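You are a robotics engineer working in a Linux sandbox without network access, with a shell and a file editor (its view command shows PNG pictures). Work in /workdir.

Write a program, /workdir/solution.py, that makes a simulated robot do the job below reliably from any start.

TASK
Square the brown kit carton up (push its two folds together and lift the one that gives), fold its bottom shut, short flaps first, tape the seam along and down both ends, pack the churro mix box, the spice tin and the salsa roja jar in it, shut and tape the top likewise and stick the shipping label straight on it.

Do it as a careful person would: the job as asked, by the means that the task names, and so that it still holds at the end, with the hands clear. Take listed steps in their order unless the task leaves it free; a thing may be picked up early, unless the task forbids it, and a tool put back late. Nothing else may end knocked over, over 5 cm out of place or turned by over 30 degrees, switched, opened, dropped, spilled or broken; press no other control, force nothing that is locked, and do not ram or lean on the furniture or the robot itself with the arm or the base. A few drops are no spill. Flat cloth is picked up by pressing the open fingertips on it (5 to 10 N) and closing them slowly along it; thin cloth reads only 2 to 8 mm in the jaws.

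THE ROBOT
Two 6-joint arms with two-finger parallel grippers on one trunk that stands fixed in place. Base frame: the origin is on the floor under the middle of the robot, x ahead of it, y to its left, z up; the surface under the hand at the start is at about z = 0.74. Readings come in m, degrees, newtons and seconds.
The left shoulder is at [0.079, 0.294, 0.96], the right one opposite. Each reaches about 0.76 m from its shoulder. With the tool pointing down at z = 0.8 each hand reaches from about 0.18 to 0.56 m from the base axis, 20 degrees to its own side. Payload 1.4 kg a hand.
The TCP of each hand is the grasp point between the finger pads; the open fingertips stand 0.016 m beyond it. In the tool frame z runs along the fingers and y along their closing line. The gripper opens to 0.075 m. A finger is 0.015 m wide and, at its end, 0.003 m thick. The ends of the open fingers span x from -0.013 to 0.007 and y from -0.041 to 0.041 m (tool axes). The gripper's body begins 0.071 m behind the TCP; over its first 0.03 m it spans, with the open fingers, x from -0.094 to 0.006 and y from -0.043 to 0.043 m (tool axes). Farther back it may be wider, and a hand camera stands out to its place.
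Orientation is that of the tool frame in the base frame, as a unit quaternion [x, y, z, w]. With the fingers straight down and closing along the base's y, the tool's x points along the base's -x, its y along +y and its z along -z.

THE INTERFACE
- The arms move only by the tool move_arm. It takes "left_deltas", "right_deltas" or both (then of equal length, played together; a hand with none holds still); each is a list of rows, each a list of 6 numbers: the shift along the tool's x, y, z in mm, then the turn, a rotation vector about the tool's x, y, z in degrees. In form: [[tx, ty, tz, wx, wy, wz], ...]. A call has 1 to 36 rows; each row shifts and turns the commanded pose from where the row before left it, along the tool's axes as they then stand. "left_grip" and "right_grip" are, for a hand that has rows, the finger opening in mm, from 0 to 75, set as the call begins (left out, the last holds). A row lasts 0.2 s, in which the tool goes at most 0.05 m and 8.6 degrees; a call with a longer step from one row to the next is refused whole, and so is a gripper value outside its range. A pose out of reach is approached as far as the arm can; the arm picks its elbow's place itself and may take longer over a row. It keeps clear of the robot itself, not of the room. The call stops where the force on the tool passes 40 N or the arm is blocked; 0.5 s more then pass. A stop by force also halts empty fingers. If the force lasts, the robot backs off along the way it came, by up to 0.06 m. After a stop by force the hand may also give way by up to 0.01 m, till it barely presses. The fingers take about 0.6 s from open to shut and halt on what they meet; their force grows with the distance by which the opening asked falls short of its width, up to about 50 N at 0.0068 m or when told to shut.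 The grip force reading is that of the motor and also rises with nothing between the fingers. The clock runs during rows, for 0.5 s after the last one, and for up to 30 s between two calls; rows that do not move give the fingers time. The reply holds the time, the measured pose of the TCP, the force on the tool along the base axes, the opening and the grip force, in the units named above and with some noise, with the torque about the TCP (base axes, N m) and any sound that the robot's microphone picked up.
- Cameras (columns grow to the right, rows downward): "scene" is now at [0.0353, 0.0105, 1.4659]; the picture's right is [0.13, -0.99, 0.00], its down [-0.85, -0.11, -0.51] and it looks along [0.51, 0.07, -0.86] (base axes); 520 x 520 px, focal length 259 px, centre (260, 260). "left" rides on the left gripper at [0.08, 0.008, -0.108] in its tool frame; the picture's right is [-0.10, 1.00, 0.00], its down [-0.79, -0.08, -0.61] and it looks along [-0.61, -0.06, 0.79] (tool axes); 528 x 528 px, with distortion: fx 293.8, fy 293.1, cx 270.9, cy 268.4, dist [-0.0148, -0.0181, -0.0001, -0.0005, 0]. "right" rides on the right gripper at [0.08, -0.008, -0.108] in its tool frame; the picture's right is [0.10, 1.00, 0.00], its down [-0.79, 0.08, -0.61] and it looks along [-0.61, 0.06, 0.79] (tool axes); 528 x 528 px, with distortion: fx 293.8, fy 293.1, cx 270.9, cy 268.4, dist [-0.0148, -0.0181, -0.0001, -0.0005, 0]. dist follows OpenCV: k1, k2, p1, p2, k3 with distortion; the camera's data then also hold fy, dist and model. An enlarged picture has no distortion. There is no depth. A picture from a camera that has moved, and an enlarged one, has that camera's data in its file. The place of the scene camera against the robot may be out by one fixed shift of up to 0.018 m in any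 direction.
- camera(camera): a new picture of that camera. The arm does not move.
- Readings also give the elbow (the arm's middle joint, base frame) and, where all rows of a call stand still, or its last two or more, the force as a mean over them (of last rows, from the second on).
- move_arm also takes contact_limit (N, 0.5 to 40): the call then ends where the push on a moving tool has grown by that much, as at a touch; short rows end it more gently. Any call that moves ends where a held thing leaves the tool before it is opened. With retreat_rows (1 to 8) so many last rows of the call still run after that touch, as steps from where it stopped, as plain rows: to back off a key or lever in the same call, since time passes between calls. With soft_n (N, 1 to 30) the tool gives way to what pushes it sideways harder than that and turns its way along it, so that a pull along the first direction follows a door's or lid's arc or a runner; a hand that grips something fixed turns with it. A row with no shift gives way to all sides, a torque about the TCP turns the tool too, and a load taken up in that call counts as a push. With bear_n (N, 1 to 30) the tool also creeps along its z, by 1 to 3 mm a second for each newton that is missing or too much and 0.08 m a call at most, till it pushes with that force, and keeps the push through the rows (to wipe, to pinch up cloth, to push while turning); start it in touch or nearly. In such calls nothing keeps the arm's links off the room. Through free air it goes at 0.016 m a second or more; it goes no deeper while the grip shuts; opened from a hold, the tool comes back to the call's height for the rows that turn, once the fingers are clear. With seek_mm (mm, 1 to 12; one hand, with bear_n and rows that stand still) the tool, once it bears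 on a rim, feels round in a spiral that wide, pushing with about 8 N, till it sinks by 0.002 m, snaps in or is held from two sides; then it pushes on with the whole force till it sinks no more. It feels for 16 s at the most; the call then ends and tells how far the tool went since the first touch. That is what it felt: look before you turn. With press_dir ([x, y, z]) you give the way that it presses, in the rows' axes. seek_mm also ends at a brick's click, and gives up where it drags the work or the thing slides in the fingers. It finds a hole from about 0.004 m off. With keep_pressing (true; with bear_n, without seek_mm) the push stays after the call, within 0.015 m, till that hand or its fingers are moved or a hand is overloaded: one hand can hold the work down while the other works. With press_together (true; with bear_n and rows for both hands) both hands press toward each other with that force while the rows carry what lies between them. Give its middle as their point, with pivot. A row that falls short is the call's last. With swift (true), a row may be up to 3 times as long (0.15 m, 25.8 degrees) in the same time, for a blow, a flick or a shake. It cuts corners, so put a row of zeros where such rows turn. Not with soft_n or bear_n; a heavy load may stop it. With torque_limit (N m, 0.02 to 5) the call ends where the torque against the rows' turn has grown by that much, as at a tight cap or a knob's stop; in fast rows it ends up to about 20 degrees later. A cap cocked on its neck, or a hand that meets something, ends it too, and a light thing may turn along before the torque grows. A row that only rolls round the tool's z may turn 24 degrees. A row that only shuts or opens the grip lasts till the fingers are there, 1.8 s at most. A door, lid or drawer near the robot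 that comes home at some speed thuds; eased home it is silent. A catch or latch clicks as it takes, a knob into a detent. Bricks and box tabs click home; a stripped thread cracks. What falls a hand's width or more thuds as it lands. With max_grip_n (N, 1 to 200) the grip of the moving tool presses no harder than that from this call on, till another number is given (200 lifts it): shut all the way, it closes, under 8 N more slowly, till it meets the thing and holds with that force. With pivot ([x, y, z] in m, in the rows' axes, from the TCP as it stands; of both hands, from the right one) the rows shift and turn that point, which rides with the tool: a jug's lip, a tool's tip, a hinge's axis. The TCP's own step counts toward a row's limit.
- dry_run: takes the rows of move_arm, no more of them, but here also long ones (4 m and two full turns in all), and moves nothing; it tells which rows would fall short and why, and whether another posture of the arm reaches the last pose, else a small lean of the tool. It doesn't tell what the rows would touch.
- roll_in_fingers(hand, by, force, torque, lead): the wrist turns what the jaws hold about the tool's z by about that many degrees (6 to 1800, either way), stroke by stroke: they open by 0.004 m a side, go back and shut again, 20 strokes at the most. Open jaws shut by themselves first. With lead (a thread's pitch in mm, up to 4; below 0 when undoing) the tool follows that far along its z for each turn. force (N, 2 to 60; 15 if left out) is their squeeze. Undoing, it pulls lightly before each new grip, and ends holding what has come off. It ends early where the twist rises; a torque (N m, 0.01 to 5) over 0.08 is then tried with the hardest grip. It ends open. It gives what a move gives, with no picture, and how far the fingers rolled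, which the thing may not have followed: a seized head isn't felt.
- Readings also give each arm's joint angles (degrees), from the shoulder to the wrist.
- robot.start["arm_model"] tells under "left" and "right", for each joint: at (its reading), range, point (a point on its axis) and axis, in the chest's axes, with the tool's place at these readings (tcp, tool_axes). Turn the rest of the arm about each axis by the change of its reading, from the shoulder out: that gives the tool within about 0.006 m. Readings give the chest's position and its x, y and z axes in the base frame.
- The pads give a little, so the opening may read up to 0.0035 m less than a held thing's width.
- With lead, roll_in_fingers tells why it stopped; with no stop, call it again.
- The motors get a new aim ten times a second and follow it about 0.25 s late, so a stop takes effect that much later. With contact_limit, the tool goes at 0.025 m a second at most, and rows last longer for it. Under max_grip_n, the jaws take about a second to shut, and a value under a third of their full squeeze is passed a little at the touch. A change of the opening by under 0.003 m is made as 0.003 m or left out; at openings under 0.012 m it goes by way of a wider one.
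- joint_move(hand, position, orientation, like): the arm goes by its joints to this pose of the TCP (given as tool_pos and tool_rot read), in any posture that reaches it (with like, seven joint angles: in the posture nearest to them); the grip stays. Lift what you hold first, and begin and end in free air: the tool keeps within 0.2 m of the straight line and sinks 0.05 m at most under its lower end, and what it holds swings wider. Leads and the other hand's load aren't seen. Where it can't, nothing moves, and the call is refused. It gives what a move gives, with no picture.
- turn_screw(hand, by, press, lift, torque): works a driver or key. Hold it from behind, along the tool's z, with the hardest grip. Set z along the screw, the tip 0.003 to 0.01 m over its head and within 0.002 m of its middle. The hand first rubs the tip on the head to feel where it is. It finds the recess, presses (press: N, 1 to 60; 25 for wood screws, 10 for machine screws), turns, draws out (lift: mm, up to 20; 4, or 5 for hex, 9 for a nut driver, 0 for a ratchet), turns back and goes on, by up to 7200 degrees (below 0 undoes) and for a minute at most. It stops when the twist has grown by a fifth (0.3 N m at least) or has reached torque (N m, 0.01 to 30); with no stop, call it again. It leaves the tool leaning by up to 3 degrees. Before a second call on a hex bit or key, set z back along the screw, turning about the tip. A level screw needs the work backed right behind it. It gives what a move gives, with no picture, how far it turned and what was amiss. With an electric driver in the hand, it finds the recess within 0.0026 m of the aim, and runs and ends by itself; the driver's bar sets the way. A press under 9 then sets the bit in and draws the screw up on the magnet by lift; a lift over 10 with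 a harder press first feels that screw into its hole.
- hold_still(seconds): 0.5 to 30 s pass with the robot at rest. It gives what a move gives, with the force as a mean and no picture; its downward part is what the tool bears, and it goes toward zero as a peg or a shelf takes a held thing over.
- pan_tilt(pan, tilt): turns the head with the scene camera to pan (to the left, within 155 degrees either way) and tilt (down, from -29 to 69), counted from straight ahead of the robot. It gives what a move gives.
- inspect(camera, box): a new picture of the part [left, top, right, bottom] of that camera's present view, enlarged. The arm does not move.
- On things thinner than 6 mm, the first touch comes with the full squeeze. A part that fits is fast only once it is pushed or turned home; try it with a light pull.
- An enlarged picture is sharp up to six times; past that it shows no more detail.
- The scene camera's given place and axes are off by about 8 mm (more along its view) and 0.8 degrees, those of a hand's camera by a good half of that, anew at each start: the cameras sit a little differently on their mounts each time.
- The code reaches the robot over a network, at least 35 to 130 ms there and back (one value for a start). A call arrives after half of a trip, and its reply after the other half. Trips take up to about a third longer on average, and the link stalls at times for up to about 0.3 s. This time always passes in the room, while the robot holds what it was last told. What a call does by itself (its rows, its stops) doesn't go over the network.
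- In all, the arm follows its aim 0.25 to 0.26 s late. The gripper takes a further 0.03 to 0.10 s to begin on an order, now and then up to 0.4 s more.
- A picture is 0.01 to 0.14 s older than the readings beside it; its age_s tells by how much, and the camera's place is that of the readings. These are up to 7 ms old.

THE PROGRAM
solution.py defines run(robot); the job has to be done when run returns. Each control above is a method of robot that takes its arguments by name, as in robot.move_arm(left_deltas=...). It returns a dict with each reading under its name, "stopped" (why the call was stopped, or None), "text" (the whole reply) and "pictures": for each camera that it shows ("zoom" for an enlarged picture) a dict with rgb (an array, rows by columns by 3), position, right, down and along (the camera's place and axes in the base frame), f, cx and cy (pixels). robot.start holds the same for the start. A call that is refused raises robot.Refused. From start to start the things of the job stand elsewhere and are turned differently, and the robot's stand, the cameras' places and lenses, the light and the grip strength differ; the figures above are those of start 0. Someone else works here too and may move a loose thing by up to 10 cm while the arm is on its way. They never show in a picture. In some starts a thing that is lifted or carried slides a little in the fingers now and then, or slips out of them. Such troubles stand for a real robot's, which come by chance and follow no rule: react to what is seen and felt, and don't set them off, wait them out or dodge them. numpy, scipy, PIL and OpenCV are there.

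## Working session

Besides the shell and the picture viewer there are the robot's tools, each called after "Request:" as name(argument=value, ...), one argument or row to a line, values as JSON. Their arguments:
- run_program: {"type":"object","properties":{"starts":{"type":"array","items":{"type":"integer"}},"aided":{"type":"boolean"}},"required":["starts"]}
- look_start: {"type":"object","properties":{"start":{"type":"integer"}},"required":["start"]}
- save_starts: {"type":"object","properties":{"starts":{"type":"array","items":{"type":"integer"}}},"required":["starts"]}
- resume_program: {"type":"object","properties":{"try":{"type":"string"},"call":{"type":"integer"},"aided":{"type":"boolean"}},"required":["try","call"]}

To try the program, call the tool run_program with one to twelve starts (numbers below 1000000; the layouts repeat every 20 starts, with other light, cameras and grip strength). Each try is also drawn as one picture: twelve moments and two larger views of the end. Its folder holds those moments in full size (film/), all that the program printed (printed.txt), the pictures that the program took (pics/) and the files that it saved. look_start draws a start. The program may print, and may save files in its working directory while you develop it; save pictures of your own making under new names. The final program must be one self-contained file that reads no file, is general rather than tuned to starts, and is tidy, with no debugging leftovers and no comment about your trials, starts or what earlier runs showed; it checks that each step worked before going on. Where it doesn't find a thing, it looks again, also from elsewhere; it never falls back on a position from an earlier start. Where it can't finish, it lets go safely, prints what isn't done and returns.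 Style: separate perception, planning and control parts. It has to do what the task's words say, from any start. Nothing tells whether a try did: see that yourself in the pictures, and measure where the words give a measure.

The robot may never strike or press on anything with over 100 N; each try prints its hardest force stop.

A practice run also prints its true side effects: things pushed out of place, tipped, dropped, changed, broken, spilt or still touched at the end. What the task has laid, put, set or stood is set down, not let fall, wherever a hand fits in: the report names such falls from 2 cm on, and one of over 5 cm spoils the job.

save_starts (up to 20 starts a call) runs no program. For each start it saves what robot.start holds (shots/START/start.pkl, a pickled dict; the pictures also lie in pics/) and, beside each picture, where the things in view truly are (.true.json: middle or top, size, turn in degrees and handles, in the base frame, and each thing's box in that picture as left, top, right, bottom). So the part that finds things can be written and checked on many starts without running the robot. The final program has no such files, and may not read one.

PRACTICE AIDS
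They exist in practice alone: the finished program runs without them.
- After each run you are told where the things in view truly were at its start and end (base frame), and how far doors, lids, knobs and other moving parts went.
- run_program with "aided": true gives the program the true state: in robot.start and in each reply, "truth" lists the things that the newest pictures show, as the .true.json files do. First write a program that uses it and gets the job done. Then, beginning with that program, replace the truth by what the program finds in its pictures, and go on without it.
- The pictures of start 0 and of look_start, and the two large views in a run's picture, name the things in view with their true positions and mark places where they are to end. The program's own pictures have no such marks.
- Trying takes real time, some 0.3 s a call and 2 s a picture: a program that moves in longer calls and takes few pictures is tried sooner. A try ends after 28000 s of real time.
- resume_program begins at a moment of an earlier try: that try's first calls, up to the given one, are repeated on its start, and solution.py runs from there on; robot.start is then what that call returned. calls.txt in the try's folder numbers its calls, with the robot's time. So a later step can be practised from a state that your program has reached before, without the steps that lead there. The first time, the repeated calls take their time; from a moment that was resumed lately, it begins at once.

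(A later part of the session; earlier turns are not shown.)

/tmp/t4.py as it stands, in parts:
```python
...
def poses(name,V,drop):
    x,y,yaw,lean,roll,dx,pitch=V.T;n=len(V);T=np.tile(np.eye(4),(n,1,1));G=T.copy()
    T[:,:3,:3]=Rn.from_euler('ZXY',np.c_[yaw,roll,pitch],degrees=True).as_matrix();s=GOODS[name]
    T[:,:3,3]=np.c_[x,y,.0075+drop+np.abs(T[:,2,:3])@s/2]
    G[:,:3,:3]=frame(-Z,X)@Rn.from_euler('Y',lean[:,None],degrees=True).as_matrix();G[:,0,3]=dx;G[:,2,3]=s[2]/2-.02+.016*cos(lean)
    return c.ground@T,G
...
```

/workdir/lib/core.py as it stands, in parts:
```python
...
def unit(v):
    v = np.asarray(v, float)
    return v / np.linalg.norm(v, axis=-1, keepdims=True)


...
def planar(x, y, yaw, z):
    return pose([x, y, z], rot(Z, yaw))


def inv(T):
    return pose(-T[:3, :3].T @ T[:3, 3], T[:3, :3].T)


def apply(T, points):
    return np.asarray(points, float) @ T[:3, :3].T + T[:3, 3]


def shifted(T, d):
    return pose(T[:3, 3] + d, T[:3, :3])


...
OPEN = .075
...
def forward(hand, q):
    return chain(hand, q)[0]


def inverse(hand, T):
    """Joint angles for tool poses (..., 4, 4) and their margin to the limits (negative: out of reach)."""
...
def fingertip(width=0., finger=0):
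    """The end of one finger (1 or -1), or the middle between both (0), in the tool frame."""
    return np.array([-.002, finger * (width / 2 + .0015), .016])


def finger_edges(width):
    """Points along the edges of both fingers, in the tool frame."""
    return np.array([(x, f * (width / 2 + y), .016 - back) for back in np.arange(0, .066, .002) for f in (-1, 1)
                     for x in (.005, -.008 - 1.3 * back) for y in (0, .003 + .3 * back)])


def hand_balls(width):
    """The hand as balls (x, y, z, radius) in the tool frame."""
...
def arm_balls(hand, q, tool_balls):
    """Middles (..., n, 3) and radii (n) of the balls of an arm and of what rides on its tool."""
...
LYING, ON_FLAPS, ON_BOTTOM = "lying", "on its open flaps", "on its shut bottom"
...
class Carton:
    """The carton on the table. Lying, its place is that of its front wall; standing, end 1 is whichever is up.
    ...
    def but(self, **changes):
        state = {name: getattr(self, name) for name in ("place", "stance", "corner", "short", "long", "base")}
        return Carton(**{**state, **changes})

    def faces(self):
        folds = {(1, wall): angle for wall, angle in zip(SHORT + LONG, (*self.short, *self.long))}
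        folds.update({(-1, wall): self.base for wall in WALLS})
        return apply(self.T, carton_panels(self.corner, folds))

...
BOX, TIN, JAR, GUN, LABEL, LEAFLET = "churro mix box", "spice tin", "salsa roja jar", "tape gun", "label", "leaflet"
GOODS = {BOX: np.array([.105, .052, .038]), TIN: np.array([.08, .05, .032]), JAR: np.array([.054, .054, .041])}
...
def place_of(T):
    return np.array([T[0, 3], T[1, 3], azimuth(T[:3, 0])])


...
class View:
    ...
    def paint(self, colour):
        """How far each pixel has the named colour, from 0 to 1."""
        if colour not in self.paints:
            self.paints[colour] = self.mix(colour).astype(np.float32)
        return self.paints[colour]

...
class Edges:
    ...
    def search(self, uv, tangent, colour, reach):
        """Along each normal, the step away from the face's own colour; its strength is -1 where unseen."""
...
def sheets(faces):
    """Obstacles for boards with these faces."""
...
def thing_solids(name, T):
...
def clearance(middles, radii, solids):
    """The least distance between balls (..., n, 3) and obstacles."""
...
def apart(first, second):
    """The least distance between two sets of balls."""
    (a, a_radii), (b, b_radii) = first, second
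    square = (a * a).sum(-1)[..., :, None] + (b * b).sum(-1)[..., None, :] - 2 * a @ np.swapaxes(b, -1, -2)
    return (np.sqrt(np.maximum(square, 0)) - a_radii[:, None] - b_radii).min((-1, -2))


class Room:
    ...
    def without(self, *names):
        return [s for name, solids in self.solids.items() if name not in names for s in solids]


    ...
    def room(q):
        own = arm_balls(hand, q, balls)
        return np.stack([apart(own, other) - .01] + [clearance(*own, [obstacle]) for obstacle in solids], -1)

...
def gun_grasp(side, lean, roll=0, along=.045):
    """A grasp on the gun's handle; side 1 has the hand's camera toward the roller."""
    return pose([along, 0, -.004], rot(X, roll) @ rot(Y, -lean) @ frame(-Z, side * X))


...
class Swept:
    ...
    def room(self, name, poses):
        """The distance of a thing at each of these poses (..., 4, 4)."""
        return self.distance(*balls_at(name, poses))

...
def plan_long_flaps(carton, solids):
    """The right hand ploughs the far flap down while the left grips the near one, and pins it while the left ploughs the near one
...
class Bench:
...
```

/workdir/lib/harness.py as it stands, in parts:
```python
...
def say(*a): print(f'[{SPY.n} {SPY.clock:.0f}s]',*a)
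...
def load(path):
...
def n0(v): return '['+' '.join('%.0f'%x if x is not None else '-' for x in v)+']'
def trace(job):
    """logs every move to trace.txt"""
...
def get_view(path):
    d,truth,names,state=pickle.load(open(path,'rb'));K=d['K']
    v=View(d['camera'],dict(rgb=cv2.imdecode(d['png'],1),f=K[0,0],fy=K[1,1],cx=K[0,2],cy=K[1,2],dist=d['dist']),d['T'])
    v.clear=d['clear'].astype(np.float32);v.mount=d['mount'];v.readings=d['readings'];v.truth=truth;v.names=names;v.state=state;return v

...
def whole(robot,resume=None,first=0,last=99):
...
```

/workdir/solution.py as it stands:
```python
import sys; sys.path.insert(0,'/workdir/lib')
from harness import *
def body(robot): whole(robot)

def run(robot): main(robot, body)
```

```bash
cd /workdir; grep -n "" runs/065_start22/log.txt | sed -n '28,42p' | cut -c1-170; W=170 ./tt 065 22 138 149 | sed 's/slf\/fold\/drive//'; echo;  W=150 ./tt 065 22 178 225 | grep -E "fold/|slf" | sed 's/slf\/fold\/drive//'
```

```text
28:[119 221s]  see overbend_short_flaps/expect_carton 0.57 on its op [384 -25 -68] c90 [27 27 0 0] err [-9 -0 -2] c89 [0 28 1 26]
29:[128 238s]  see fold_short_flaps/overbend_short_flaps 0.60 on its op [381 -22 -69] c91 [90 90 0 0] err [-8 -1 -1] c89 [-2 89 -1 92]
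30:[132 245s]  see lead/expect_carton 0.62 on its op [382 -23 -69] c92 [90 90 0 0] err [-7 -2 -1] c89 [-2 89 -1 92]
31:[138 252s]  see shift/lead 0.74 on its op [443 -138 -87] c90 [90 90 0 0] err [-10 -0 -0] c88 [-0 89 -1 92]
32:[142 259s]  see shut_long_flaps/expect_carton 0.66 on its op [445 -139 -89] c89 [90 90 0 0] err [-8 -1 -2] c88 [-0 89 -1 92]
33:[177 292s] FAIL whole/seal/shut_long_flaps/fold a long flap does not give
34:[184 301s]  see whole/recover 0.74 on its op [463 -138 -96] c91 [90 90 50 43] err [-11 -2 -1] c89 [29 89 53 92]
35:[187 309s]  see turn/expect_carton 0.76 on its op [463 -137 -96] c90 [90 90 50 43] err [-11 -1 -1] c89 [29 89 53 92]
36:[191 314s]  see shift/turn 0.70 on its op [456 -132 -85] c92 [90 90 50 43] err [-10 -2 -1] c87 [29 89 53 92]
37:[194 320s]  see shut_long_flaps/expect_carton 0.63 on its op [456 -133 -85] c92 [90 90 50 43] err [-10 -3 -1] c87 [29 89 53 92]
38:[205 331s]  see seal/shut_long_flaps 0.75 on its op [439 -139 -85] c96 [90 90 50 43] err [-10 -8 -1] c87 [29 90 90 92]
39:[220 350s]  see seal/measure_for_taping 0.58 on its op [441 -136 -85] c93 [90 90 90 90] err [-9 -5 -1] c87 [90 90 90 92]
40:[223 354s]  see seal/measure_for_taping 0.32 on its op [444 -141 -83] c94 [90 90 90 90] err [-6 -10 1] c87 [90 90 90 92]
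41:[225 359s]  confirm tape  True [367 -706 30] [-13 -5 -0]
42:[231 369s] sight [] 0  at [96 -5 43] true [90 -11 55] box[9 5 1] F [0 -0 -0] e [-1 -5 -9]
139 slf/travel/grip L lag[-2 -2 -2] F[1 1 1] w60 | [376 -142 866] -87 90 c88 [-0 89 -1 92]  
140 slf/travel/drive L lag[0 -4 -7] F[-1 -1 -0] w60 R lag[0 -3 0] F[0 -4 -2] w0 | [376 -142 866] -87 90 c88 [-0 89 -1 92]  
144 slf/drive L lag[0 -1 -4] F[4 3 1] w60 | [376 -142 866] -87 90 c88 [-0 89 -1 92]  
145 seal/slf/grip L lag[-1 -0 -4] F[0 1 0] w2 | [374 -142 867] -87 90 c88 [-0 89 -1 92]  
146 fold/drive L lag[-1 -1 -5] F[4 3 5] w2 R lag[2 2 4] F[0 4 1] w0 | [374 -142 866] -87 90 c88 [-0 89 -1 92]  
147 fold/drive L lag[-2 1 -5] F[-0 -2 3] w2 R lag[3 -2 -7] F[1 2 3] w0 | [373 -142 867] -87 90 c88 [0 89 27 92]  
148 fold/drive L lag[-2 0 -6] F[-4 -6 2] w2 R lag[2 -3 -12] F[1 8 3] w0 | [372 -142 866] -88 89 c88 [1 89 45 92]  

192 slf/travel/grip L lag[1 -1 -3] F[1 1 1] w60 | [390 -138 866] -84 90 c87 [29 89 53 92]  
193 slf/travel/drive L lag[2 -1 -2] F[-1 -0 -0] w60 R lag[-3 -1 5] F[-0 3 1] w0 | [390 -138 866] -84 90 c87 [29 89 53 92]  
195 slf/drive L lag[1 -2 -2] F[5 3 3] w60 | [390 -138 866] -84 90 c87 [29 89 53 92]  
196 seal/slf/grip L lag[0 -2 -0] F[-2 -1 -2] w0 | [390 -138 866] -84 90 c87 [29 89 53 92]  
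197 fold/drive R lag[-0 0 -1] F[0 5 1] w0 | [390 -138 866] -84 90 c87 [29 89 53 92]  
198 fold/drive R lag[0 -16 -20] F[-0 4 0] w0 | [390 -138 866] -84 90 c87 [29 89 53 92]  
199 fold/drive R lag[0 -12 -14] F[-0 4 0] w0 | [382 -138 866] -84 90 c87 [29 89 54 92]  
200 fold/drive R lag[1 -10 -8] F[0 4 2] w0 | [373 -139 866] -84 90 c87 [29 89 62 92]  
201 fold/drive R lag[1 -6 -4] F[-0 -3 1] w0 | [372 -139 866] -84 90 c87 [29 89 66 92]  
202 fold/drive R lag[1 4 0] F[-1 -6 1] w0 | [372 -139 866] -84 90 c87 [29 89 71 92]  
203 fold/drive R lag[0 -0 3] F[-0 -7 0] w0 | [372 -139 866] -84 90 c87 [29 90 82 92]  
204 slf/drive L lag[0 -2 -0] F[-2 -1 -1] w0 R lag[3 -1 -8] F[-0 -1 16] w0 | [373 -139 866] -84 90 c87 [29 90 90 92]  
206 slf/travel/drive L lag[-1 -0 -2] F[2 2 2] w0 R lag[2 -1 -8] F[0 -1 16] w0 | [373 -139 866] -84 90 c87 [29 90 90 92]  
207 seal/slf/grip L lag[-1 0 0] F[-1 -1 -1] w30 R lag[2 -1 -8] F[0 -1 16] w0 | [373 -139 866] -84 90 c87 [29 90 90 92]  
208 slf/drive L lag[2 0 2] F[-4 -4 -5] w30 R lag[2 -1 -8] F[-1 0 16] w0 | [373 -139 866] -84 90 c87 [29 90 90 92]  
209 slf/drive L lag[-2 -0 -1] F[3 2 2] w0 R lag[2 -1 -8] F[1 -0 17] w0 | [373 -139 866] -84 90 c87 [29 90 90 92]  
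210 fold/drive L lag[-0 -1 1] F[-0 -2 2] w0 R lag[2 -1 -8] F[-0 -1 16] w0 | [373 -139 866] -84 90 c87 [29 90 90 92]  
211 fold/drive L lag[-8 9 -11] F[-3 -3 -1] w0 R lag[2 -3 -8] F[-2 2 17] w0 | [371 -139 866] -84 90 c87 [29 90 90 92]  
212 fold/drive L lag[-2 -0 -7] F[4 2 2] w0 R lag[2 -2 -8] F[-0 -1 16] w0 | [372 -139 866] -84 90 c87 [34 90 90 92]  
213 fold/drive L lag[1 -5 1] F[-3 -6 1] w0 R lag[2 1 -8] F[-2 2 16] w0 | [376 -139 866] -84 90 c87 [45 90 90 92]  
214 fold/drive L lag[0 -7 4] F[2 -0 4] w0 R lag[3 3 -8] F[-1 -3 15] w0 | [377 -139 866] -84 90 c87 [54 90 90 92]  
215 fold/drive L lag[1 -4 5] F[2 1 6] w0 R lag[2 5 -8] F[-1 0 16] w0 | [379 -139 866] -84 90 c87 [66 90 90 92]  
216 fold/drive L lag[1 -2 5] F[2 2 7] w0 R lag[2 6 -8] F[-1 -1 16] w0 | [379 -139 866] -84 90 c88 [77 90 90 92]  
217 slf/drive L lag[7 -11 -2] F[-0 -2 10] w0 R lag[2 5 -8] F[0 -2 17] w0 | [379 -139 866] -84 90 c87 [90 90 90 92]  
218 slf/drive L lag[5 -7 -5] F[-1 -3 15] w53 R lag[2 1 -8] F[-1 -2 15] w0 | [374 -139 866] -84 90 c87 [90 90 90 92]  
```

```bash
cd /workdir; cat > /tmp/r5.py <<'E'
import sys; sys.path.insert(0,'/workdir/lib')
from harness import *
d='runs/065_start22/'
job,n,truth=pickle.load(open(d+'ck_2.pkl','rb'))
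c=Carton((.443,-.138,-87),ON_FLAPS,short=90)
(grip,poses,pushes,spreading),score=plan_long_flaps(c,job.room.without('carton',GUN,*GOODS))
print(score)
R=c.lid[:3,:3]
pin=poses[RIGHT][-2];print('pin axes',(inv(c.lid)@pin).round(3))
for dy in (0,-.007,-.014,.005):
  P=shifted(pin,R@[0,dy,-.008*0])
  out=[]
  for a in (30,40,51,60,70,80):
    f=c.but(long=(90,a)).faces()[9]
    pts=apply(P,finger_edges(0))
    out.append('%.0f/%.0f'%(1e3*clearance(*arm_balls(RIGHT,inverse(RIGHT,P)[0],hand_balls(0)),sheets([f])),1e3*clearance(pts,0,sheets([f]))))
  print(dy,out)
for k in range(7):
    L=poses[LEFT][k]
    print(k,n0(apply(inv(c.lid)@L,fingertip())*1e3),'apart %.0f'%(1e3*apart(arm_balls(LEFT,inverse(LEFT,L)[0],hand_balls(0)),arm_balls(RIGHT,inverse(RIGHT,pin)[0],hand_balls(0)))),n0(pushes[LEFT][k]@R*100),n0(apply(inv(c.lid)@poses[RIGHT][k],fingertip())*1e3),n0(pushes[RIGHT][k]@R*100))
print((inv(c.lid)@poses[LEFT][3]).round(2))
print(job.rig.calibration.offsets)
E
python /tmp/r5.py; cat /tmp/dd_all.txt
```

```text
0.391853498034036
pin axes [[-0.363 -0.819 -0.445  0.021]
 [-0.928  0.362  0.089  0.02 ]
 [ 0.088  0.446 -0.891  0.02 ]
 [ 0.     0.     0.     1.   ]]
0 ['37/44', '29/31', '23/21', '19/17', '16/14', '15/14']
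-0.007 ['30/37', '24/25', '16/14', '12/10', '9/7', '8/7']
-0.014 ['23/31', '18/18', '10/8', '5/3', '2/1', '1/-0']
0.005 ['41/49', '34/36', '28/26', '24/22', '21/19', '20/18']
0 [-55 -103 60] apart 96 [-0 64 -77] [15 109 60] [0 -64 -77]
1 [-55 -77 60] apart 93 [-0 68 -74] [15 81 61] [0 -62 -79]
2 [-55 -54 52] apart 93 [0 63 -78] [15 57 54] [-0 -65 -76]
3 [-55 -35 39] apart 86 [-0 59 -81] [15 39 40] [0 -59 -81]
4 [-55 -27 29] apart 79 [0 41 -91] [15 31 31] [-0 -41 -91]
5 [-55 -22 17] apart 74 [0 21 -98] [15 24 18] [-0 -21 -98]
6 [-55 -22 7] apart 73 [0 0 -100] [15 23 6] [-0 -0 -100]
[[ 0.17 -0.8   0.58 -0.06]
 [-0.97 -0.04  0.24 -0.04]
 [-0.17 -0.6  -0.78  0.05]
 [ 0.    0.    0.    1.  ]]
{'left': array([-0.623,  1.145,  0.114,  2.482, -1.125, -0.323]), 'right': array([-0.257,  0.072,  0.13 , -0.044,  1.911,  1.093])}
```

```bash
cd /workdir; cat > /tmp/r6.py <<'E'
import re,glob,sys,numpy as np
P={'R':np.array([(.64,.77),(.62,.79),(.65,.76),(.59,.81),(.41,.91),(.21,.98),(0,1)]),'L':np.array([(.64,.77),(.68,.74),(.63,.78),(.59,.81),(.41,.91),(.21,.98),(0,1)])}
for d in sorted(glob.glob(f'runs/{sys.argv[1]}_start*')):
    seq=[];prev=None
    L=[l for l in open(d+'/trace.txt')]
    blocks=[];cur=[]
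    for l in L:
        if ' fold/' in l or '/fold/' in l: cur.append(l)
        elif cur: blocks.append(cur);cur=[]
    for b in blocks:
        fl=[[float(x) if x!='-' else 0 for x in re.findall(r'\[([^\]]*)\]',l)[-1].split()] for l in b]
        h='L' if fl[0][2]>85 else 'R'
        if h!=sys.argv[2] or fl[0][2 if h=='R' else 0]>10: continue
        k=1;ks=[];out=[]
        for l,f in zip(b[1:],fl[1:]):
            lag=np.array(re.search(h+r'\S* lag\[([^\]]*)\]',l)[1].split(),float);s=1 if h=='R' else -1
            p=P[h][k];a=s*lag[1]*p[0]+lag[2]*p[1];t=s*lag[1]*p[1]-lag[2]*p[0];ks.append(k)
            out.append(f'{k}:{a:.0f},{t:.0f}>{f[2 if h=="R" else 0]:.0f}')
            if k==6: k=3
            elif a<7.5 and (abs(t)<12 or ks[-3:]==[k]*3): k+=1
        print(d[-2:],b[0].split()[0],' '.join(out))
E
python /tmp/r6.py 065 R; echo; python /tmp/r6.py 065 L; cat /tmp/dd_all.txt
```

```text
21 137 1:-12,2>25 2:-14,5>41 3:-3,1>46 4:6,7>44 5:15,16>46 5:10,14>52 5:4,12>62 6:-4,7>88
21 365 1:-15,3>-1 2:-14,3>-1 3:1,3>-0 4:10,7>-1 4:6,6>-1 5:1,4>-1 6:-3,1>-1
21 385 1:-8,6>17 2:-8,6>32 3:-8,6>40 4:-9,4>47 5:-10,2>60 6:-10,1>70 3:-7,8>80
22 146 1:-7,3>27 2:-11,6>45 3:3,2>48 4:1,2>62 5:-9,-9>80 6:-7,-11>81 3:-9,-2>90
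22 406 1:6,6>2 2:14,4>4 2:9,3>4 2:-63,-23>-2 3:-51,-12>-2
22 441 1:-27,-0>-46 2:-25,-2>-46 3:-26,-5>-46 4:-21,-11>-46 5:-12,-9>-46 6:-7,-2>-46
22 480 1:-30,-3>-46 2:-25,-1>-46 3:-25,-5>-46 4:-21,-12>-46 5:-17,-12>-46 6:-10,-7>-46 3:-4,4>-46
22 520 1:-29,-1>-46 2:-26,-3>-46 3:-26,-3>-46 4:-22,-9>-46 5:-16,-13>-46 5:-14,-7>-46 6:-10,-2>-46
22 561 1:-28,-2>-46 2:-26,-3>-46 3:-27,-4>-46 4:-21,-11>-46 5:-10,-8>-46 6:-6,0>-46
22 600 1:-32,-2>-46 2:-28,-1>-46 3:-25,-5>-46 4:-20,-11>-46 5:-11,-8>-46 6:-8,0>-46
22 638 1:-32,-5>-46 2:-27,-2>-46 3:-26,-5>-46 4:-19,-10>-46 5:-9,-4>-46 6:-7,2>-46
23 149 1:-18,4>25 2:-17,4>40 3:-2,2>45 4:7,8>42 5:5,12>43 5:13,18>44 5:10,16>49 5:6,14>55 6:1,13>74
23 388 1:-15,2>-1 2:-14,4>-1 3:1,3>0 4:9,7>-0 4:7,7>-0 5:2,7>-1 6:-1,3>-1
23 408 1:-10,9>15 2:-10,10>29 3:-11,9>40 4:-12,7>46 5:-13,4>59 6:-13,3>67 3:-10,11>77
28 144 1:-13,4>29 2:-15,5>44 3:3,2>46 4:9,8>47 4:7,10>51 5:3,10>67 6:-3,5>87
28 342 1:-10,5>-1 2:7,6>3 3:-11,-1>4 4:5,6>2 5:8,12>-0 5:2,7>-1 6:-4,3>-1 3:-3,4>-1
28 364 1:-9,6>15 2:-9,6>28 3:-9,6>40 4:-10,5>54 5:-11,3>66 6:-11,2>75
31 142 1:-18,1>22 2:-14,4>35 3:-8,-1>45 4:2,2>42 5:11,13>39 5:11,14>40 5:9,12>43 5:7,12>47 6:-1,29>31 3:2,3>36
34 143 1:-11,5>27 2:-15,6>44 3:1,3>47 4:9,9>47 4:7,11>50 5:5,12>51 5:5,13>64 5:3,12>68 6:-3,8>86
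34 346 1:-16,2>0 2:-17,4>0 3:-0,3>1 4:8,7>0 4:2,5>0 5:-3,3>0
34 364 1:-8,6>17 2:-8,6>32 3:-8,6>45 4:-9,5>58 5:-9,4>70 6:-10,3>78
36 141 1:-9,2>29 2:-12,6>46 3:2,3>48 4:10,8>50 4:5,10>58 5:1,9>75 6:-1,9>90
36 348 1:-10,4>-0 2:-8,7>1 3:6,5>2 4:-3,3>0 5:-3,1>0 6:-4,0>-0 3:-2,1>-0
36 368 1:-5,2>16 2:-5,2>31 3:-5,1>42 4:-6,-1>49 5:-5,0>58 6:-5,-1>72 3:-4,3>79
37 124 1:-12,1>27 2:-15,5>44 3:2,2>47 4:10,10>47 4:9,11>50 4:6,9>53 5:2,9>70 6:-2,7>88
37 350 1:-14,0>-0 2:-12,4>-0 3:4,4>0 4:9,7>-1 4:5,6>-1 5:-2,6>-1 6:-2,2>-1
37 370 1:-6,6>16 2:-6,7>30 3:-7,6>42 4:-7,6>58 5:-8,5>71 6:-9,3>80
38 154 1:-15,4>22 2:-14,5>36 3:-7,0>45 4:2,5>42 5:12,15>40 5:10,15>41 5:9,14>43 5:6,12>50 6:-2,31>29 3:6,4>35
38 490 1:-18,3>-1 2:-17,5>-0 3:-4,2>0 4:6,6>-1 5:12,15>-2 5:10,12>-2 5:5,10>-1 6:1,9>-1
38 503 1:-8,13>14 1:-8,13>29 1:-8,13>39 2:-7,13>46 2:-6,13>55 2:-7,14>69 3:-7,14>78
t5 156 1:-12,2>28 2:-14,7>44 3:2,3>47 4:10,8>47 4:8,12>50 4:7,10>52 5:6,12>66 5:1,10>72 6:-1,8>88
t5 385 1:-15,2>-0 2:-11,6>0 3:4,5>1 4:8,8>0 4:5,8>0 5:1,7>0 6:-2,4>-0
t5 404 1:-5,7>16 2:-4,6>29 3:-5,7>40 4:-5,7>53 5:-7,7>67 6:-7,5>77
t7 137 1:-16,4>28 2:-16,4>44 3:-0,3>46 4:9,9>45 4:8,12>46 4:8,12>46 4:7,12>46 5:11,14>54 5:7,13>60 5:4,12>65 6:-2,8>87
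t7 349 1:-16,4>-1 2:-12,5>-1 3:1,5>-1 4:9,9>-1 4:6,8>-1 5:1,8>-1 6:-4,5>-1
t7 367 1:-5,8>17 2:-5,8>32 3:-6,8>43 4:-7,7>58 5:-8,7>72 6:-9,6>79

21 150 1:-6,7>20 2:-3,8>32 3:7,6>45 4:-3,5>56 5:-1,2>64 6:1,1>74 3:2,-3>82
22 159 1:-7,5>16 2:-5,5>31 3:9,4>39 3:1,2>49 4:9,4>50 4:10,4>50 4:8,3>51 4:8,3>51 4:7,3>51 5:16,5>51 5:16,9>52 5:17,9>52 5:17,9>52 5:17,9>52 5:17,9>52 5:17,9>52 5:17,9>52 5:17,9>52
23 164 1:-3,7>19 2:-0,9>31 3:4,7>49 4:0,8>62 5:0,5>72 6:1,5>81
28 156 1:-7,5>17 2:-6,6>30 3:6,6>40 4:-5,4>52 5:-0,4>58 6:0,2>70 3:2,-0>77
31 197 1:-7,4>20 2:-4,9>32 3:6,8>45 4:2,7>59 5:0,5>73 6:2,3>80
34 157 1:-7,6>19 2:-4,7>32 3:8,4>42 3:-1,3>53 4:1,3>60 5:1,2>72 6:3,0>79
36 154 1:-5,3>19 2:-4,7>32 3:10,5>41 3:-3,5>56 4:4,4>59 5:2,4>72 6:4,3>81
37 137 1:-7,5>18 2:-4,7>31 3:8,6>41 3:-1,5>54 4:2,4>61 5:1,4>74 6:2,2>82
38 249 1:-5,8>19 2:-4,8>31 3:4,6>46 4:-0,7>62 5:1,6>72 6:2,5>80
t5 170 1:-8,5>18 2:-6,7>32 3:5,1>44 4:-1,3>61 5:2,1>69 6:3,-1>77
t7 153 1:-5,6>18 2:-2,7>31 3:7,8>44 4:-4,8>56 5:0,6>60 6:-1,7>74 3:6,4>82
```

```bash
cd /workdir; sleep 420; cat /tmp/dd_all.txt; ls -la /tmp/d?.txt /tmp/d1?.txt | cut -c30-
```

```text
1 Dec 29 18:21 /tmp/d0.txt
6 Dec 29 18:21 /tmp/d1.txt
0 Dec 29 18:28 /tmp/d10.txt
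0 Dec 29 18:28 /tmp/d11.txt
1 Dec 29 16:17 /tmp/d18.txt
1 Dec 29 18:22 /tmp/d2.txt
0 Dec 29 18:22 /tmp/d3.txt
4 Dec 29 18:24 /tmp/d4.txt
5 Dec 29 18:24 /tmp/d5.txt
7 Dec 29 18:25 /tmp/d6.txt
6 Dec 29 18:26 /tmp/d7.txt
7 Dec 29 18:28 /tmp/d8.txt
7 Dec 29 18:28 /tmp/d9.txt
```

```bash
cd /workdir; sleep 45; cat /tmp/dd_all.txt; pgrep -af dry.py; git status 2>/dev/null | head -2; grep -n "AHEAD\|beyond" src/80_job.py src/54_carton.py
```

```text
== 0
[67 142s]  confirm tape  False [508 -551 39] None
[71 144s]  confirm tape  found [206 -515 -54] None
[83 160s] FAIL stroke/along/command/reaching a pose is out of the right arm's reach
[457 686s]  confirm label False [579 175 -97] None
== time 740 cpu 100 pics 94 beyond []
== 1
[86 165s] FAIL stroke/along/command/reaching a pose is out of the right arm's reach
[454 697s]  confirm label False [610 89 -77] None
== time 750 cpu 102 pics 89 beyond []
== 2
[236 368s]  confirm salsa False [471 174 -94] None
[434 645s]  confirm label False [611 74 -90] None
== time 697 cpu 79 pics 87 beyond []
== 3
[54 105s] FAIL carry/put/travel/reaching a pose is out of the right arm's reach
[72 123s] FAIL carry/put/travel/reaching a pose is out of the right arm's reach
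[90 141s] FAIL carry/put/travel/reaching a pose is out of the right arm's reach
[108 159s] FAIL carry/put/travel/reaching a pose is out of the right arm's reach
[127 177s] FAIL carry/put/travel/reaching a pose is out of the right arm's reach
== 4
[140 241s]  confirm tape  False [505 -535 45] None
[153 253s] FAIL bring_gun/take_gun/take/find the tape gun is not to be seen
[193 308s]  confirm tape  False [505 -535 45] None
[206 320s] FAIL bring_gun/take_gun/take/find the tape gun is not to be seen
[246 374s]  confirm tape  False [505 -535 45] None
== 5
[98 160s] FAIL stroke/along/command/reaching a pose is out of the right arm's reach
[272 409s]  confirm salsa False [484 249 7] None
[473 696s]  confirm label False [702 5 -63] None
== time 757 cpu 79 pics 96 beyond []
== 6
[21 19s]  confirm salsa False [0 0 0] None
[21 19s]  confirm salsa found [486 172 -94] None
[245 389s]  confirm spice False [435 300 -90] None
[442 668s]  confirm label False [676 80 -95] None
== time 724 cpu 83 pics 89 beyond []
== 7
[271 436s]  confirm spice False [489 271 -121] None
[275 438s]  confirm spice found [491 271 -118] None
[447 679s]  confirm label False [621 145 -116] None
== time 731 cpu 97 pics 92 beyond []
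== 8
[479 759s]  confirm label False [589 -50 -89] None
== time 813 cpu 149 pics 97 beyond []
== 9
[422 679s]  confirm label False [623 49 -93] None
== time 716 cpu 115 pics 81 beyond []
== 10
[86 161s]  confirm tape  False [568 -549 -15] None
[90 163s]  confirm tape  found [208 -517 -54] None
[102 178s] FAIL stroke/along/command/reaching a pose is out of the right arm's reach
[454 681s]  confirm label False [500 184 -124] None
== time 736 cpu 93 pics 93 beyond []
== 11
[456 696s]  confirm label False [645 31 -74] None
== time 748 cpu 108 pics 92 beyond []
```

```bash
cd /workdir; for s in 0 1 3 4; do echo "== $s"; grep -E "tape |FAIL|DONE" /tmp/d$s.txt | head -12 | cut -c1-150; done; cat lib/mock.py | head -120
```

```text
== 0
[21 21s]  confirm tape  True [339 -418 0] None
[21 21s] DONE 0 finding the things
[25 63s]  confirm tape  True [340 -417 0] None
[35 73s]  confirm tape  True [508 -551 39] None
[52 109s] DONE 1 squaring the carton
[62 135s] DONE 2 standing it bottom up
[67 142s]  confirm tape  False [508 -551 39] None
[71 144s]  confirm tape  found [206 -515 -54] None
[74 148s]  confirm tape  True [210 -514 -54] None
[83 160s] FAIL stroke/along/command/reaching a pose is out of the right arm's reach
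[165 269s]  confirm tape  True [345 -436 -116] None
[215 341s]  confirm tape  True [345 -438 -116] None
== 1
[21 19s]  confirm tape  True [483 -615 16] None
[21 19s] DONE 0 finding the things
[63 124s] DONE 1 squaring the carton
[73 148s] DONE 2 standing it bottom up
[78 155s]  confirm tape  True [487 -615 16] None
[86 165s] FAIL stroke/along/command/reaching a pose is out of the right arm's reach
[170 277s]  confirm tape  True [370 -693 30] None
[221 354s]  confirm tape  True [371 -692 31] None
[222 354s] DONE 3 shutting and taping its bottom
[253 416s] DONE 4 turning it over
[277 451s] DONE 5 packing the churro mix box
[292 475s] DONE 6 packing the spice tin
== 3
[21 19s]  confirm tape  True [367 -596 -14] None
[21 19s] DONE 0 finding the things
[50 101s]  confirm tape  True [366 -596 -14] None
[54 105s] FAIL carry/put/travel/reaching a pose is out of the right arm's reach
[63 114s]  confirm tape  True [377 -599 -14] None
[68 119s]  confirm tape  True [375 -598 -14] None
[72 123s] FAIL carry/put/travel/reaching a pose is out of the right arm's reach
[81 132s]  confirm tape  True [385 -600 -14] None
[86 137s]  confirm tape  True [382 -600 -14] None
[90 141s] FAIL carry/put/travel/reaching a pose is out of the right arm's reach
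[99 149s]  confirm tape  True [388 -598 -14] None
[104 155s]  confirm tape  True [386 -597 -14] None
== 4
[21 21s]  confirm tape  True [369 -523 24] None
[21 21s] DONE 0 finding the things
[25 63s]  confirm tape  True [371 -523 24] None
[35 73s]  confirm tape  True [505 -535 45] None
[52 109s] DONE 1 squaring the carton
[62 135s] DONE 2 standing it bottom up
[140 241s]  confirm tape  False [505 -535 45] None
[153 253s] FAIL bring_gun/take_gun/take/find the tape gun is not to be seen
[193 308s]  confirm tape  False [505 -535 45] None
[206 320s] FAIL bring_gun/take_gun/take/find the tape gun is not to be seen
[246 374s]  confirm tape  False [505 -535 45] None
[259 387s] FAIL bring_gun/take_gun/take/find the tape gun is not to be seen
"""kinematic stand-in for dry runs; the carton is drawn where the program believes it to be"""
from core import *
import pickle,time,copy
LAY=pickle.load(open('/workdir/dev/layouts.pkl','rb'))
COLS={BOX:(30,120,110),TIN:(235,115,35),JAR:(150,35,25),LABEL:(245,240,232)}
class Mock:
    class Refused(Exception): pass
    def __init__(s,lay):
        s.l=lay;st=lay['start'];s.t=0;s.cpu=time.process_time();s.job=None;s.pics=0;s.frames=[];s.worst=[]
        s.T={h:pose(st[h+'_tool_pos'],Rotation.from_quat(st[h+'_tool_rot']).as_matrix()) for h in HANDS};s.w={h:OPEN for h in HANDS}
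        s.th={n:resting(n,*p) for n,p in lay['things'].items()};s.held={h:None for h in HANDS}
        s.cam=pose([.035,.01,1.466],frame(heading(-15)*cos(57)-Z*sin(57),heading(-105)));s.compute=0
        s.start=dict(s.reply(),pictures={'scene':s.shot(s.cam,259)});s.start['head pan, tilt']=[0,0]
    def tick(s):
        d=time.process_time()-s.cpu;s.t+=d+.1;s.compute+=d
    def reply(s):
        r=dict(stopped=None,clock=s.t,text='heard: rip')
        for h in HANDS:
            q=inverse(h,s.T[h])[0];q=np.clip(q,*LIMITS.T)
            if s.job and hasattr(s.job,'rig') and s.job.rig.aims[h].force.any(): q=inverse(h,s.job.rig.aims[h].T)[0]-s.job.rig.calibration.offsets[h]
            elif hasattr(s,'held') and s.held[h]: q=inverse(h,s.real(h))[0]
            T=forward(h,q)
            r[h+'_tool_pos']=T[:3,3];r[h+'_tool_rot']=Rotation.from_matrix(T[:3,:3]).as_quat();r[h+'_joint angles']=np.insert(q,2,0);r[h+'_gripper_width']=s.w[h];r[h+'_contact_force']=[0,0,0];r[h+'_moment']=[0,0,0];r[h+'_grasp_force']=0
        s.cpu=time.process_time();return r
    def real(s,h):
        q=np.clip(inverse(h,s.T[h])[0],*LIMITS.T)
        if s.held[h] and s.job.rig.loads[h]: q=q-give(h,q,apply(s.held[h][1],ROLL*(s.held[h][0]==GUN)),WEIGHTS[s.held[h][0]]*Z)
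        return forward(h,q)
    def move_arm(s,**k):
        s.tick();n=0;f=3 if k.get('swift') else 1
        for h in HANDS:
            rows=k.get(h+'_deltas')
            if h+'_grip' in k:
                assert rows and 0<=k[h+'_grip']<=75;w=k[h+'_grip']/1000
                if s.held[h] and w>s.w[h]:
                    nme=s.held[h][0];s.th[nme]=resting(nme,*place_of(s.real(h)@s.held[h][1]));s.held[h]=None
                if not s.held[h]:
                    s.w[h]=.003 if w<.002 and k.get('max_grip_n')==200 else w
                    for nme,T in s.th.items():
                        if w<.001 and np.linalg.norm(T[:3,3]-s.T[h][:3,3])<(.07 if nme==LABEL else .06 if nme==GUN else .045): s.held[h]=(nme,inv(s.T[h])@T);s.w[h]=0 if nme==LABEL else gripped_width(nme)
            if rows is None: continue
            assert 1<=len(rows)<=36 and n in (0,len(rows));n=len(rows)
            for r in np.array(rows):
                if np.linalg.norm(r[:3])>50*f or np.linalg.norm(r[3:])>8.6*f: raise s.Refused(f'row too long {r}')
                s.T[h]=s.T[h]@pose(r[:3]/1000,turn(r[3:]))
                m=inverse(h,s.T[h])[1]
                if m<-.5: s.worst.append((round(s.t),h,round(float(m))))
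            if s.held[h]: s.th[s.held[h][0]]=s.real(h)@s.held[h][1]
        s.t+=.5+.2*n;return s.reply()
    def joint_move(s,hand,position,orientation,like): s.tick();s.t+=1;s.T[hand]=pose(position,Rotation.from_quat(orientation).as_matrix());return s.reply()
    def dry_run(s,**k): print('dry_run at',round(s.t),s.job and [f.name for f in __import__('traceback').extract_stack()][-5:-3]);return dict(text='every row is in reach')
    def hold_still(s,seconds): s.tick();assert .5<=seconds<=30;s.t+=seconds;return s.reply()
    def pan_tilt(s,**k): s.tick();s.t+=1;return s.reply()
    def camera(s,camera):
        s.tick();T=s.cam if camera=='scene' else s.T[camera]@pose(EYE,frame([-.61,0,.79],Y))
        r=dict(pictures={camera:s.shot(T,259 if camera=='scene' else 293)});s.cpu=time.process_time();return r
    def inspect(s,camera,box):
        s.tick();assert camera=='scene';l,t,r,b=box;assert 0<=l<r<=520 and 0<=t<b<=520,box
        d=s.cam[:3,:3]@[((l+r)/2-260)/259,((t+b)/2-260)/259,1];f=259*520/max(r-l,b-t)*np.linalg.norm(d)**1.5
        r=dict(pictures={'zoom':s.shot(pose(s.cam[:3,3],frame(d,s.cam[:3,0])),f)});s.cpu=time.process_time();return r
    def shot(s,T,f):
        s.pics+=1;im=np.full((520,520,3),90,np.uint8);items=[]
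        def pr(P): p=(np.asarray(P,float)-T[:3,3])@T[:3,:3];return p[...,:2]/np.maximum(p[...,2:],.02)*f+259.5,p[...,2]
        def face(F,col,bias=0):
            uv,z=pr(F)
            if z.min()>.02:
                n=unit(np.cross(F[1]-F[0],F[3]-F[0]));k=.62+.38*abs(n@unit([.25,.15,1]))
                items.append((np.linalg.norm(F.mean(0)-T[:3,3])+bias,uv,tuple(float(c*k) for c in col)))
        fr,a,b=s.l['table']
        for x in np.arange(0,.7,.1):
            for y in np.linspace(b,a,13)[:-1]:
                w=(a-b)/12;face(np.array([(fr+x,y,TABLE),(fr+x+.102,y,TABLE),(fr+x+.102,y+w+.002,TABLE),(fr+x,y+w+.002,TABLE)]),(135,95,63),9)
        P=planar(*s.l['leaflet'],TABLE)@pose([0,0,0],rot(X,-25));face(apply(P,[(-.2,0,0),(.2,0,0),(.2,0,.3),(-.2,0,.3)]),(255,250,240),5)
        F=s.job.belief() if s.job and hasattr(s.job,'belief') and s.job.belief() is not None else flat_carton_faces(s.l['carton'])
        if s.job and hasattr(s.job,'rig') and s.job.carton: F=apply(s.cam@inv(s.cam@s.job.rig.calibration.errors['scene']),F)
        for c in F: face(c,(185,148,98))
        for c in apply(resting(LABEL,*s.l['things'][LABEL]),block(FEEDER_SIZE,FEEDER_MIDDLE)): face(c,(55,58,66),.05)
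        for n,P in s.th.items():
            for k,c in enumerate(apply(P,SHAPES[n][0])): face(c,COLS.get(n) or (190,55,45),-.05*(n==LABEL or n==GUN and k>5))
            if n==GUN:
                for c in apply(P,drum(.055,.046,ROLL)): face(c,(175,100,35))
        for h in HANDS:
            m,r=arm_balls(h,inverse(h,s.T[h])[0],hand_balls(s.w[h]));uv,z=pr(m)
            for c,d,q in zip(uv,z,r):
                if d>q+.01: items.append((d,(c,q*f/d),(35,35,35)))
        for d,g,col in sorted(items,key=lambda i:-i[0]):
            if isinstance(g,tuple): cv2.circle(im,tuple(int(v) for v in np.clip(g[0],-9e3,9e3)),int(g[1]),col,-1,cv2.LINE_AA)
            else: cv2.fillConvexPoly(im,(g*16).astype(np.int32),col,cv2.LINE_AA,4)
        s.frames.append(im)
        return dict(rgb=im,position=T[:3,3],right=T[:3,0],down=T[:3,1],along=T[:3,2],f=f,cx=260,cy=260)
```

```bash
cd /workdir; cat dry.py; cat > dev/dbg.py <<'E'
def body(robot):
    f=Bench.gun_has_pivoted
    def g(s):
        held=s.rig.loads[RIGHT].T;G=inv(held);out=f(s);say('pivot',out,'grasp',n0(G[:3,3]*1e3),n0(G[:3,0]*100),n0(G[:3,2]*100),'by %.0f'%gap(held,s.rig.loads[RIGHT].T)[1])
        if out: cv2.imwrite(f'/tmp/piv.png',robot.r.frames[-1][...,::-1])
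        return out
    Bench.gun_has_pivoted=g
    c=Bench.confirm
    def h(s,name,*a):
        out=c(s,name,*a)
        if not out and name==GUN:
            cv2.imwrite('/tmp/conf.png',robot.r.frames[-1][...,::-1]);print(place_of(robot.r.th[GUN]));raise SystemExit
        return out
    Bench.confirm=h
    whole(robot,last=4)
E
SCRIPT=dev/dbg.py PAT="pivot|FAIL|^\[ ?[0-9.]+ +-" N=8 ./dd 0 3
```

```text
import os;os.environ['OMP_NUM_THREADS']=os.environ['OPENBLAS_NUM_THREADS']='1'
import sys;sys.path.insert(0,'/workdir/lib');sys.path.insert(0,'/workdir')
import harness as H,traceback,cv2
cv2.setNumThreads(1)
from mock import *
import solution
H.DRY=True
for s in map(int,sys.argv[1:]):
    d=f'/tmp/dry/start{s}';os.system(f'rm -rf {d}');os.makedirs(d);os.chdir(d)
    m=Mock(LAY[s]);H.SPY=H.Spy(m);print('==',s)
    try: solution.body(H.SPY)
    except Exception: traceback.print_exc(limit=-3,file=sys.stdout)
    print('== time',round(m.t),'cpu',round(m.compute),'pics',m.pics,'beyond',m.worst[:6],flush=True)
[29 73s] pivot True grasp [45 0 -4] [-87 0 -50] [50 0 -87] by 36
[54 125s] pivot True grasp [45 0 -4] [-87 -0 -50] [50 0 -87] by 36
[54 125s] FAIL carry/put/travel/reaching a pose is out of the right arm's reach
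[57 127s] pivot False grasp [45 0 -4] [-100 -0 10] [-10 0 -100] by 0
[72 143s] pivot True grasp [45 -0 -4] [-87 -0 -50] [50 0 -87] by 33
[72 143s] FAIL carry/put/travel/reaching a pose is out of the right arm's reach
[75 146s] pivot False grasp [45 -0 -4] [-100 -0 5] [-5 0 -100] by 0
[90 162s] pivot True grasp [45 -0 -4] [-87 -0 -50] [50 0 -87] by 36
[90 162s] FAIL carry/put/travel/reaching a pose is out of the right arm's reach
```

```bash
cd /workdir; cat > /tmp/r7.py <<'E'
import sys; sys.path.insert(0,'/workdir/lib')
from harness import *
ims=[cv2.resize(cv2.imread('/tmp/piv.png'),(300,300))]
for f in sorted(glob.glob('runs/065_start*/view_*.pkl')):
    d,truth,names,state=pickle.load(open(f,'rb'))
    if 'gun_has_pivoted' in names and 'put' in names and any(n in names for n in ('carry',)):
        v=get_view(f);job=pickle.load(open(os.path.dirname(f)+'/ck_0.pkl','rb'))[0]
        tool=forward(RIGHT,v.readings[RIGHT]+job.rig.calibration.offsets[RIGHT]);g=truth['red tape gun']
        h,c=apply(inv(tool),[g['handles'][0],g['centre']]);u=unit(c-h)
        print(f[9:],n0(u*100),'crimson %.3f'%(v.paint('crimson')*v.clear).mean(),g['tilt'])
        if len(ims)<8 and u[0]<0: ims.append(cv2.resize(v.rgb[...,::-1],(300,300)))
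while len(ims)%4: ims.append(0*ims[0])
cv2.imwrite('m.png',np.vstack([np.hstack(ims[k:k+4]) for k in range(0,len(ims),4)]))
E
python /tmp/r7.py
```

```text
start21/view_080.pkl [-85 19 49] crimson 0.113 0
start21/view_519.pkl [-85 20 49] crimson 0.112 1
start22/view_091.pkl [-92 18 35] crimson 0.099 0
start22/view_666.pkl [-92 18 35] crimson 0.097 0
start23/view_051.pkl [-85 18 50] crimson 0.097 0
start23/view_092.pkl [-84 19 50] crimson 0.085 0
start23/view_552.pkl [-92 19 34] crimson 0.087 1
start28/view_089.pkl [-92 18 34] crimson 0.083 0
start31/view_089.pkl [-92 18 35] crimson 0.089 0
start31/view_286.pkl [92 -19 35] crimson 0.084 1
start31/view_455.pkl [-85 18 49] crimson 0.117 1
start34/view_077.pkl [-93 18 34] crimson 0.094 0
start34/view_496.pkl [-92 17 34] crimson 0.096 0
start36/view_086.pkl [-97 19 14] crimson 0.084 1
start36/view_488.pkl [-92 18 34] crimson 0.104 1
start37/view_040.pkl [-98 19 1] crimson 0.068 1
start37/view_483.pkl [-98 19 -1] crimson 0.067 1
start38/view_090.pkl [84 -20 50] crimson 0.081 0
start38/view_596.pkl [85 -19 50] crimson 0.080 0
start5/view_101.pkl [-62 18 76] crimson 0.360 8
start5/view_533.pkl [-61 19 77] crimson 0.366 8
start7/view_055.pkl [-98 18 -1] crimson 0.068 1
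start7/view_541.pkl [-99 17 1] crimson 0.069 0
```

View /workdir/m.png

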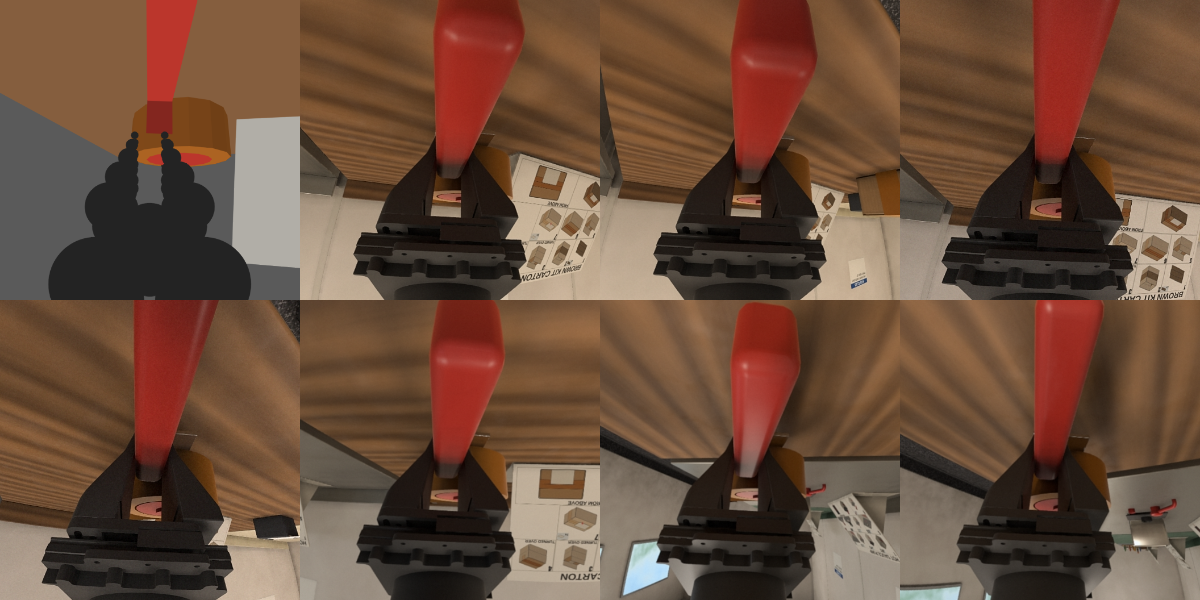

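```bash
cd /workdir; cat > /tmp/r8.py <<'E'
import sys; sys.path.insert(0,'/workdir/lib')
from harness import *
for f in sorted(glob.glob('runs/065_start*/view_*.pkl')):
    d,truth,names,state=pickle.load(open(f,'rb'))
    if 'gun_has_pivoted' in names and 'put' in names and any(n in names for n in ('carry',)):
        job=pickle.load(open(os.path.dirname(f)+'/ck_0.pkl','rb'))[0]
        tool=forward(RIGHT,d['readings'][RIGHT]+job.rig.calibration.offsets[RIGHT]);g=truth['red tape gun']
        G=planar(*g['handles'][0][:2],g['yaw'],g['handles'][0][2]);T=inv(G)@tool
        print(f[9:-4],n0(T[:3,3]*1e3),'side %d lean %.0f'%(np.sign(T[0,0]),np.degrees(np.arcsin(T[0,2]))),end=' | ')
print()
balls,head=hand_balls(OPEN),thing_solids(GUN,np.eye(4))[1:3]
for lean in range(-20,41,10): print(lean,[round(1e3*float(clearance(apply(gun_grasp(-1,lean,0,a),balls[:,:3]),balls[:,3],head))) for a in (.045,.035,.025,.015,.005)])
E
python /tmp/r8.py; W=170 ./tt 065 28 478 490 | cut -d'|' -f1
```

```text
start21/view_080 [39 3 2] side -1 lean 31 | start21/view_519 [35 4 -2] side -1 lean 30 | start22/view_091 [40 -5 -2] side -1 lean 20 | start22/view_666 [46 -0 -0] side -1 lean 21 | start23/view_051 [34 -10 -1] side -1 lean 31 | start23/view_092 [57 -12 -0] side -1 lean 31 | start23/view_552 [65 -8 -3] side -1 lean 21 | start28/view_089 [45 1 -1] side -1 lean 20 | start31/view_089 [28 -4 1] side -1 lean 21 | start31/view_286 [21 11 1] side 1 lean 21 | start31/view_455 [29 8 1] side -1 lean 31 | start34/view_077 [49 7 1] side -1 lean 21 | start34/view_496 [55 2 -1] side -1 lean 20 | start36/view_086 [40 13 -10] side -1 lean 9 | start36/view_488 [57 -1 -0] side -1 lean 21 | start37/view_040 [32 -3 6] side -1 lean 0 | start37/view_483 [43 -5 6] side -1 lean 0 | start38/view_090 [29 -1 -1] side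 1 lean 31 | start38/view_596 [27 0 -1] side 1 lean 30 | start5/view_101 [53 -4 1] side -1 lean 51 | start5/view_533 [52 -3 -1] side -1 lean 51 | start7/view_055 [37 1 4] side -1 lean 0 | start7/view_541 [40 0 6] side -1 lean 1 | 
-20 [-35, -30, -30, -30, -29]
-10 [-25, -23, -14, -14, -14]
0 [-16, -16, -8, 0, 0]
10 [-7, -6, -2, 8, 14]
20 [-1, 3, 9, 17, 26]
30 [4, 13, 19, 28, 37]
40 [9, 19, 29, 39, 47]
479 take/drive R lag[2 -1 15] F[-3 -3 4] w75 
480 carry/take/grip R lag[2 -1 15] F[-3 -3 4] w75 
481 take/drive R lag[2 -1 -3] F[5 2 -1] w75 
482 rest/travel/drive R lag[-0 2 -1] F[4 1 3] w75 
486 take/travel/drive R lag[1 1 1] F[-6 -5 -1] w75 
488 take/drive R lag[4 -0 16] F[4 1 4] w75 
489 carry/take/grip R lag[4 -1 16] F[-0 -1 4] w75 
490 take/drive R lag[1 -0 -3] F[5 3 -0] w75 
```

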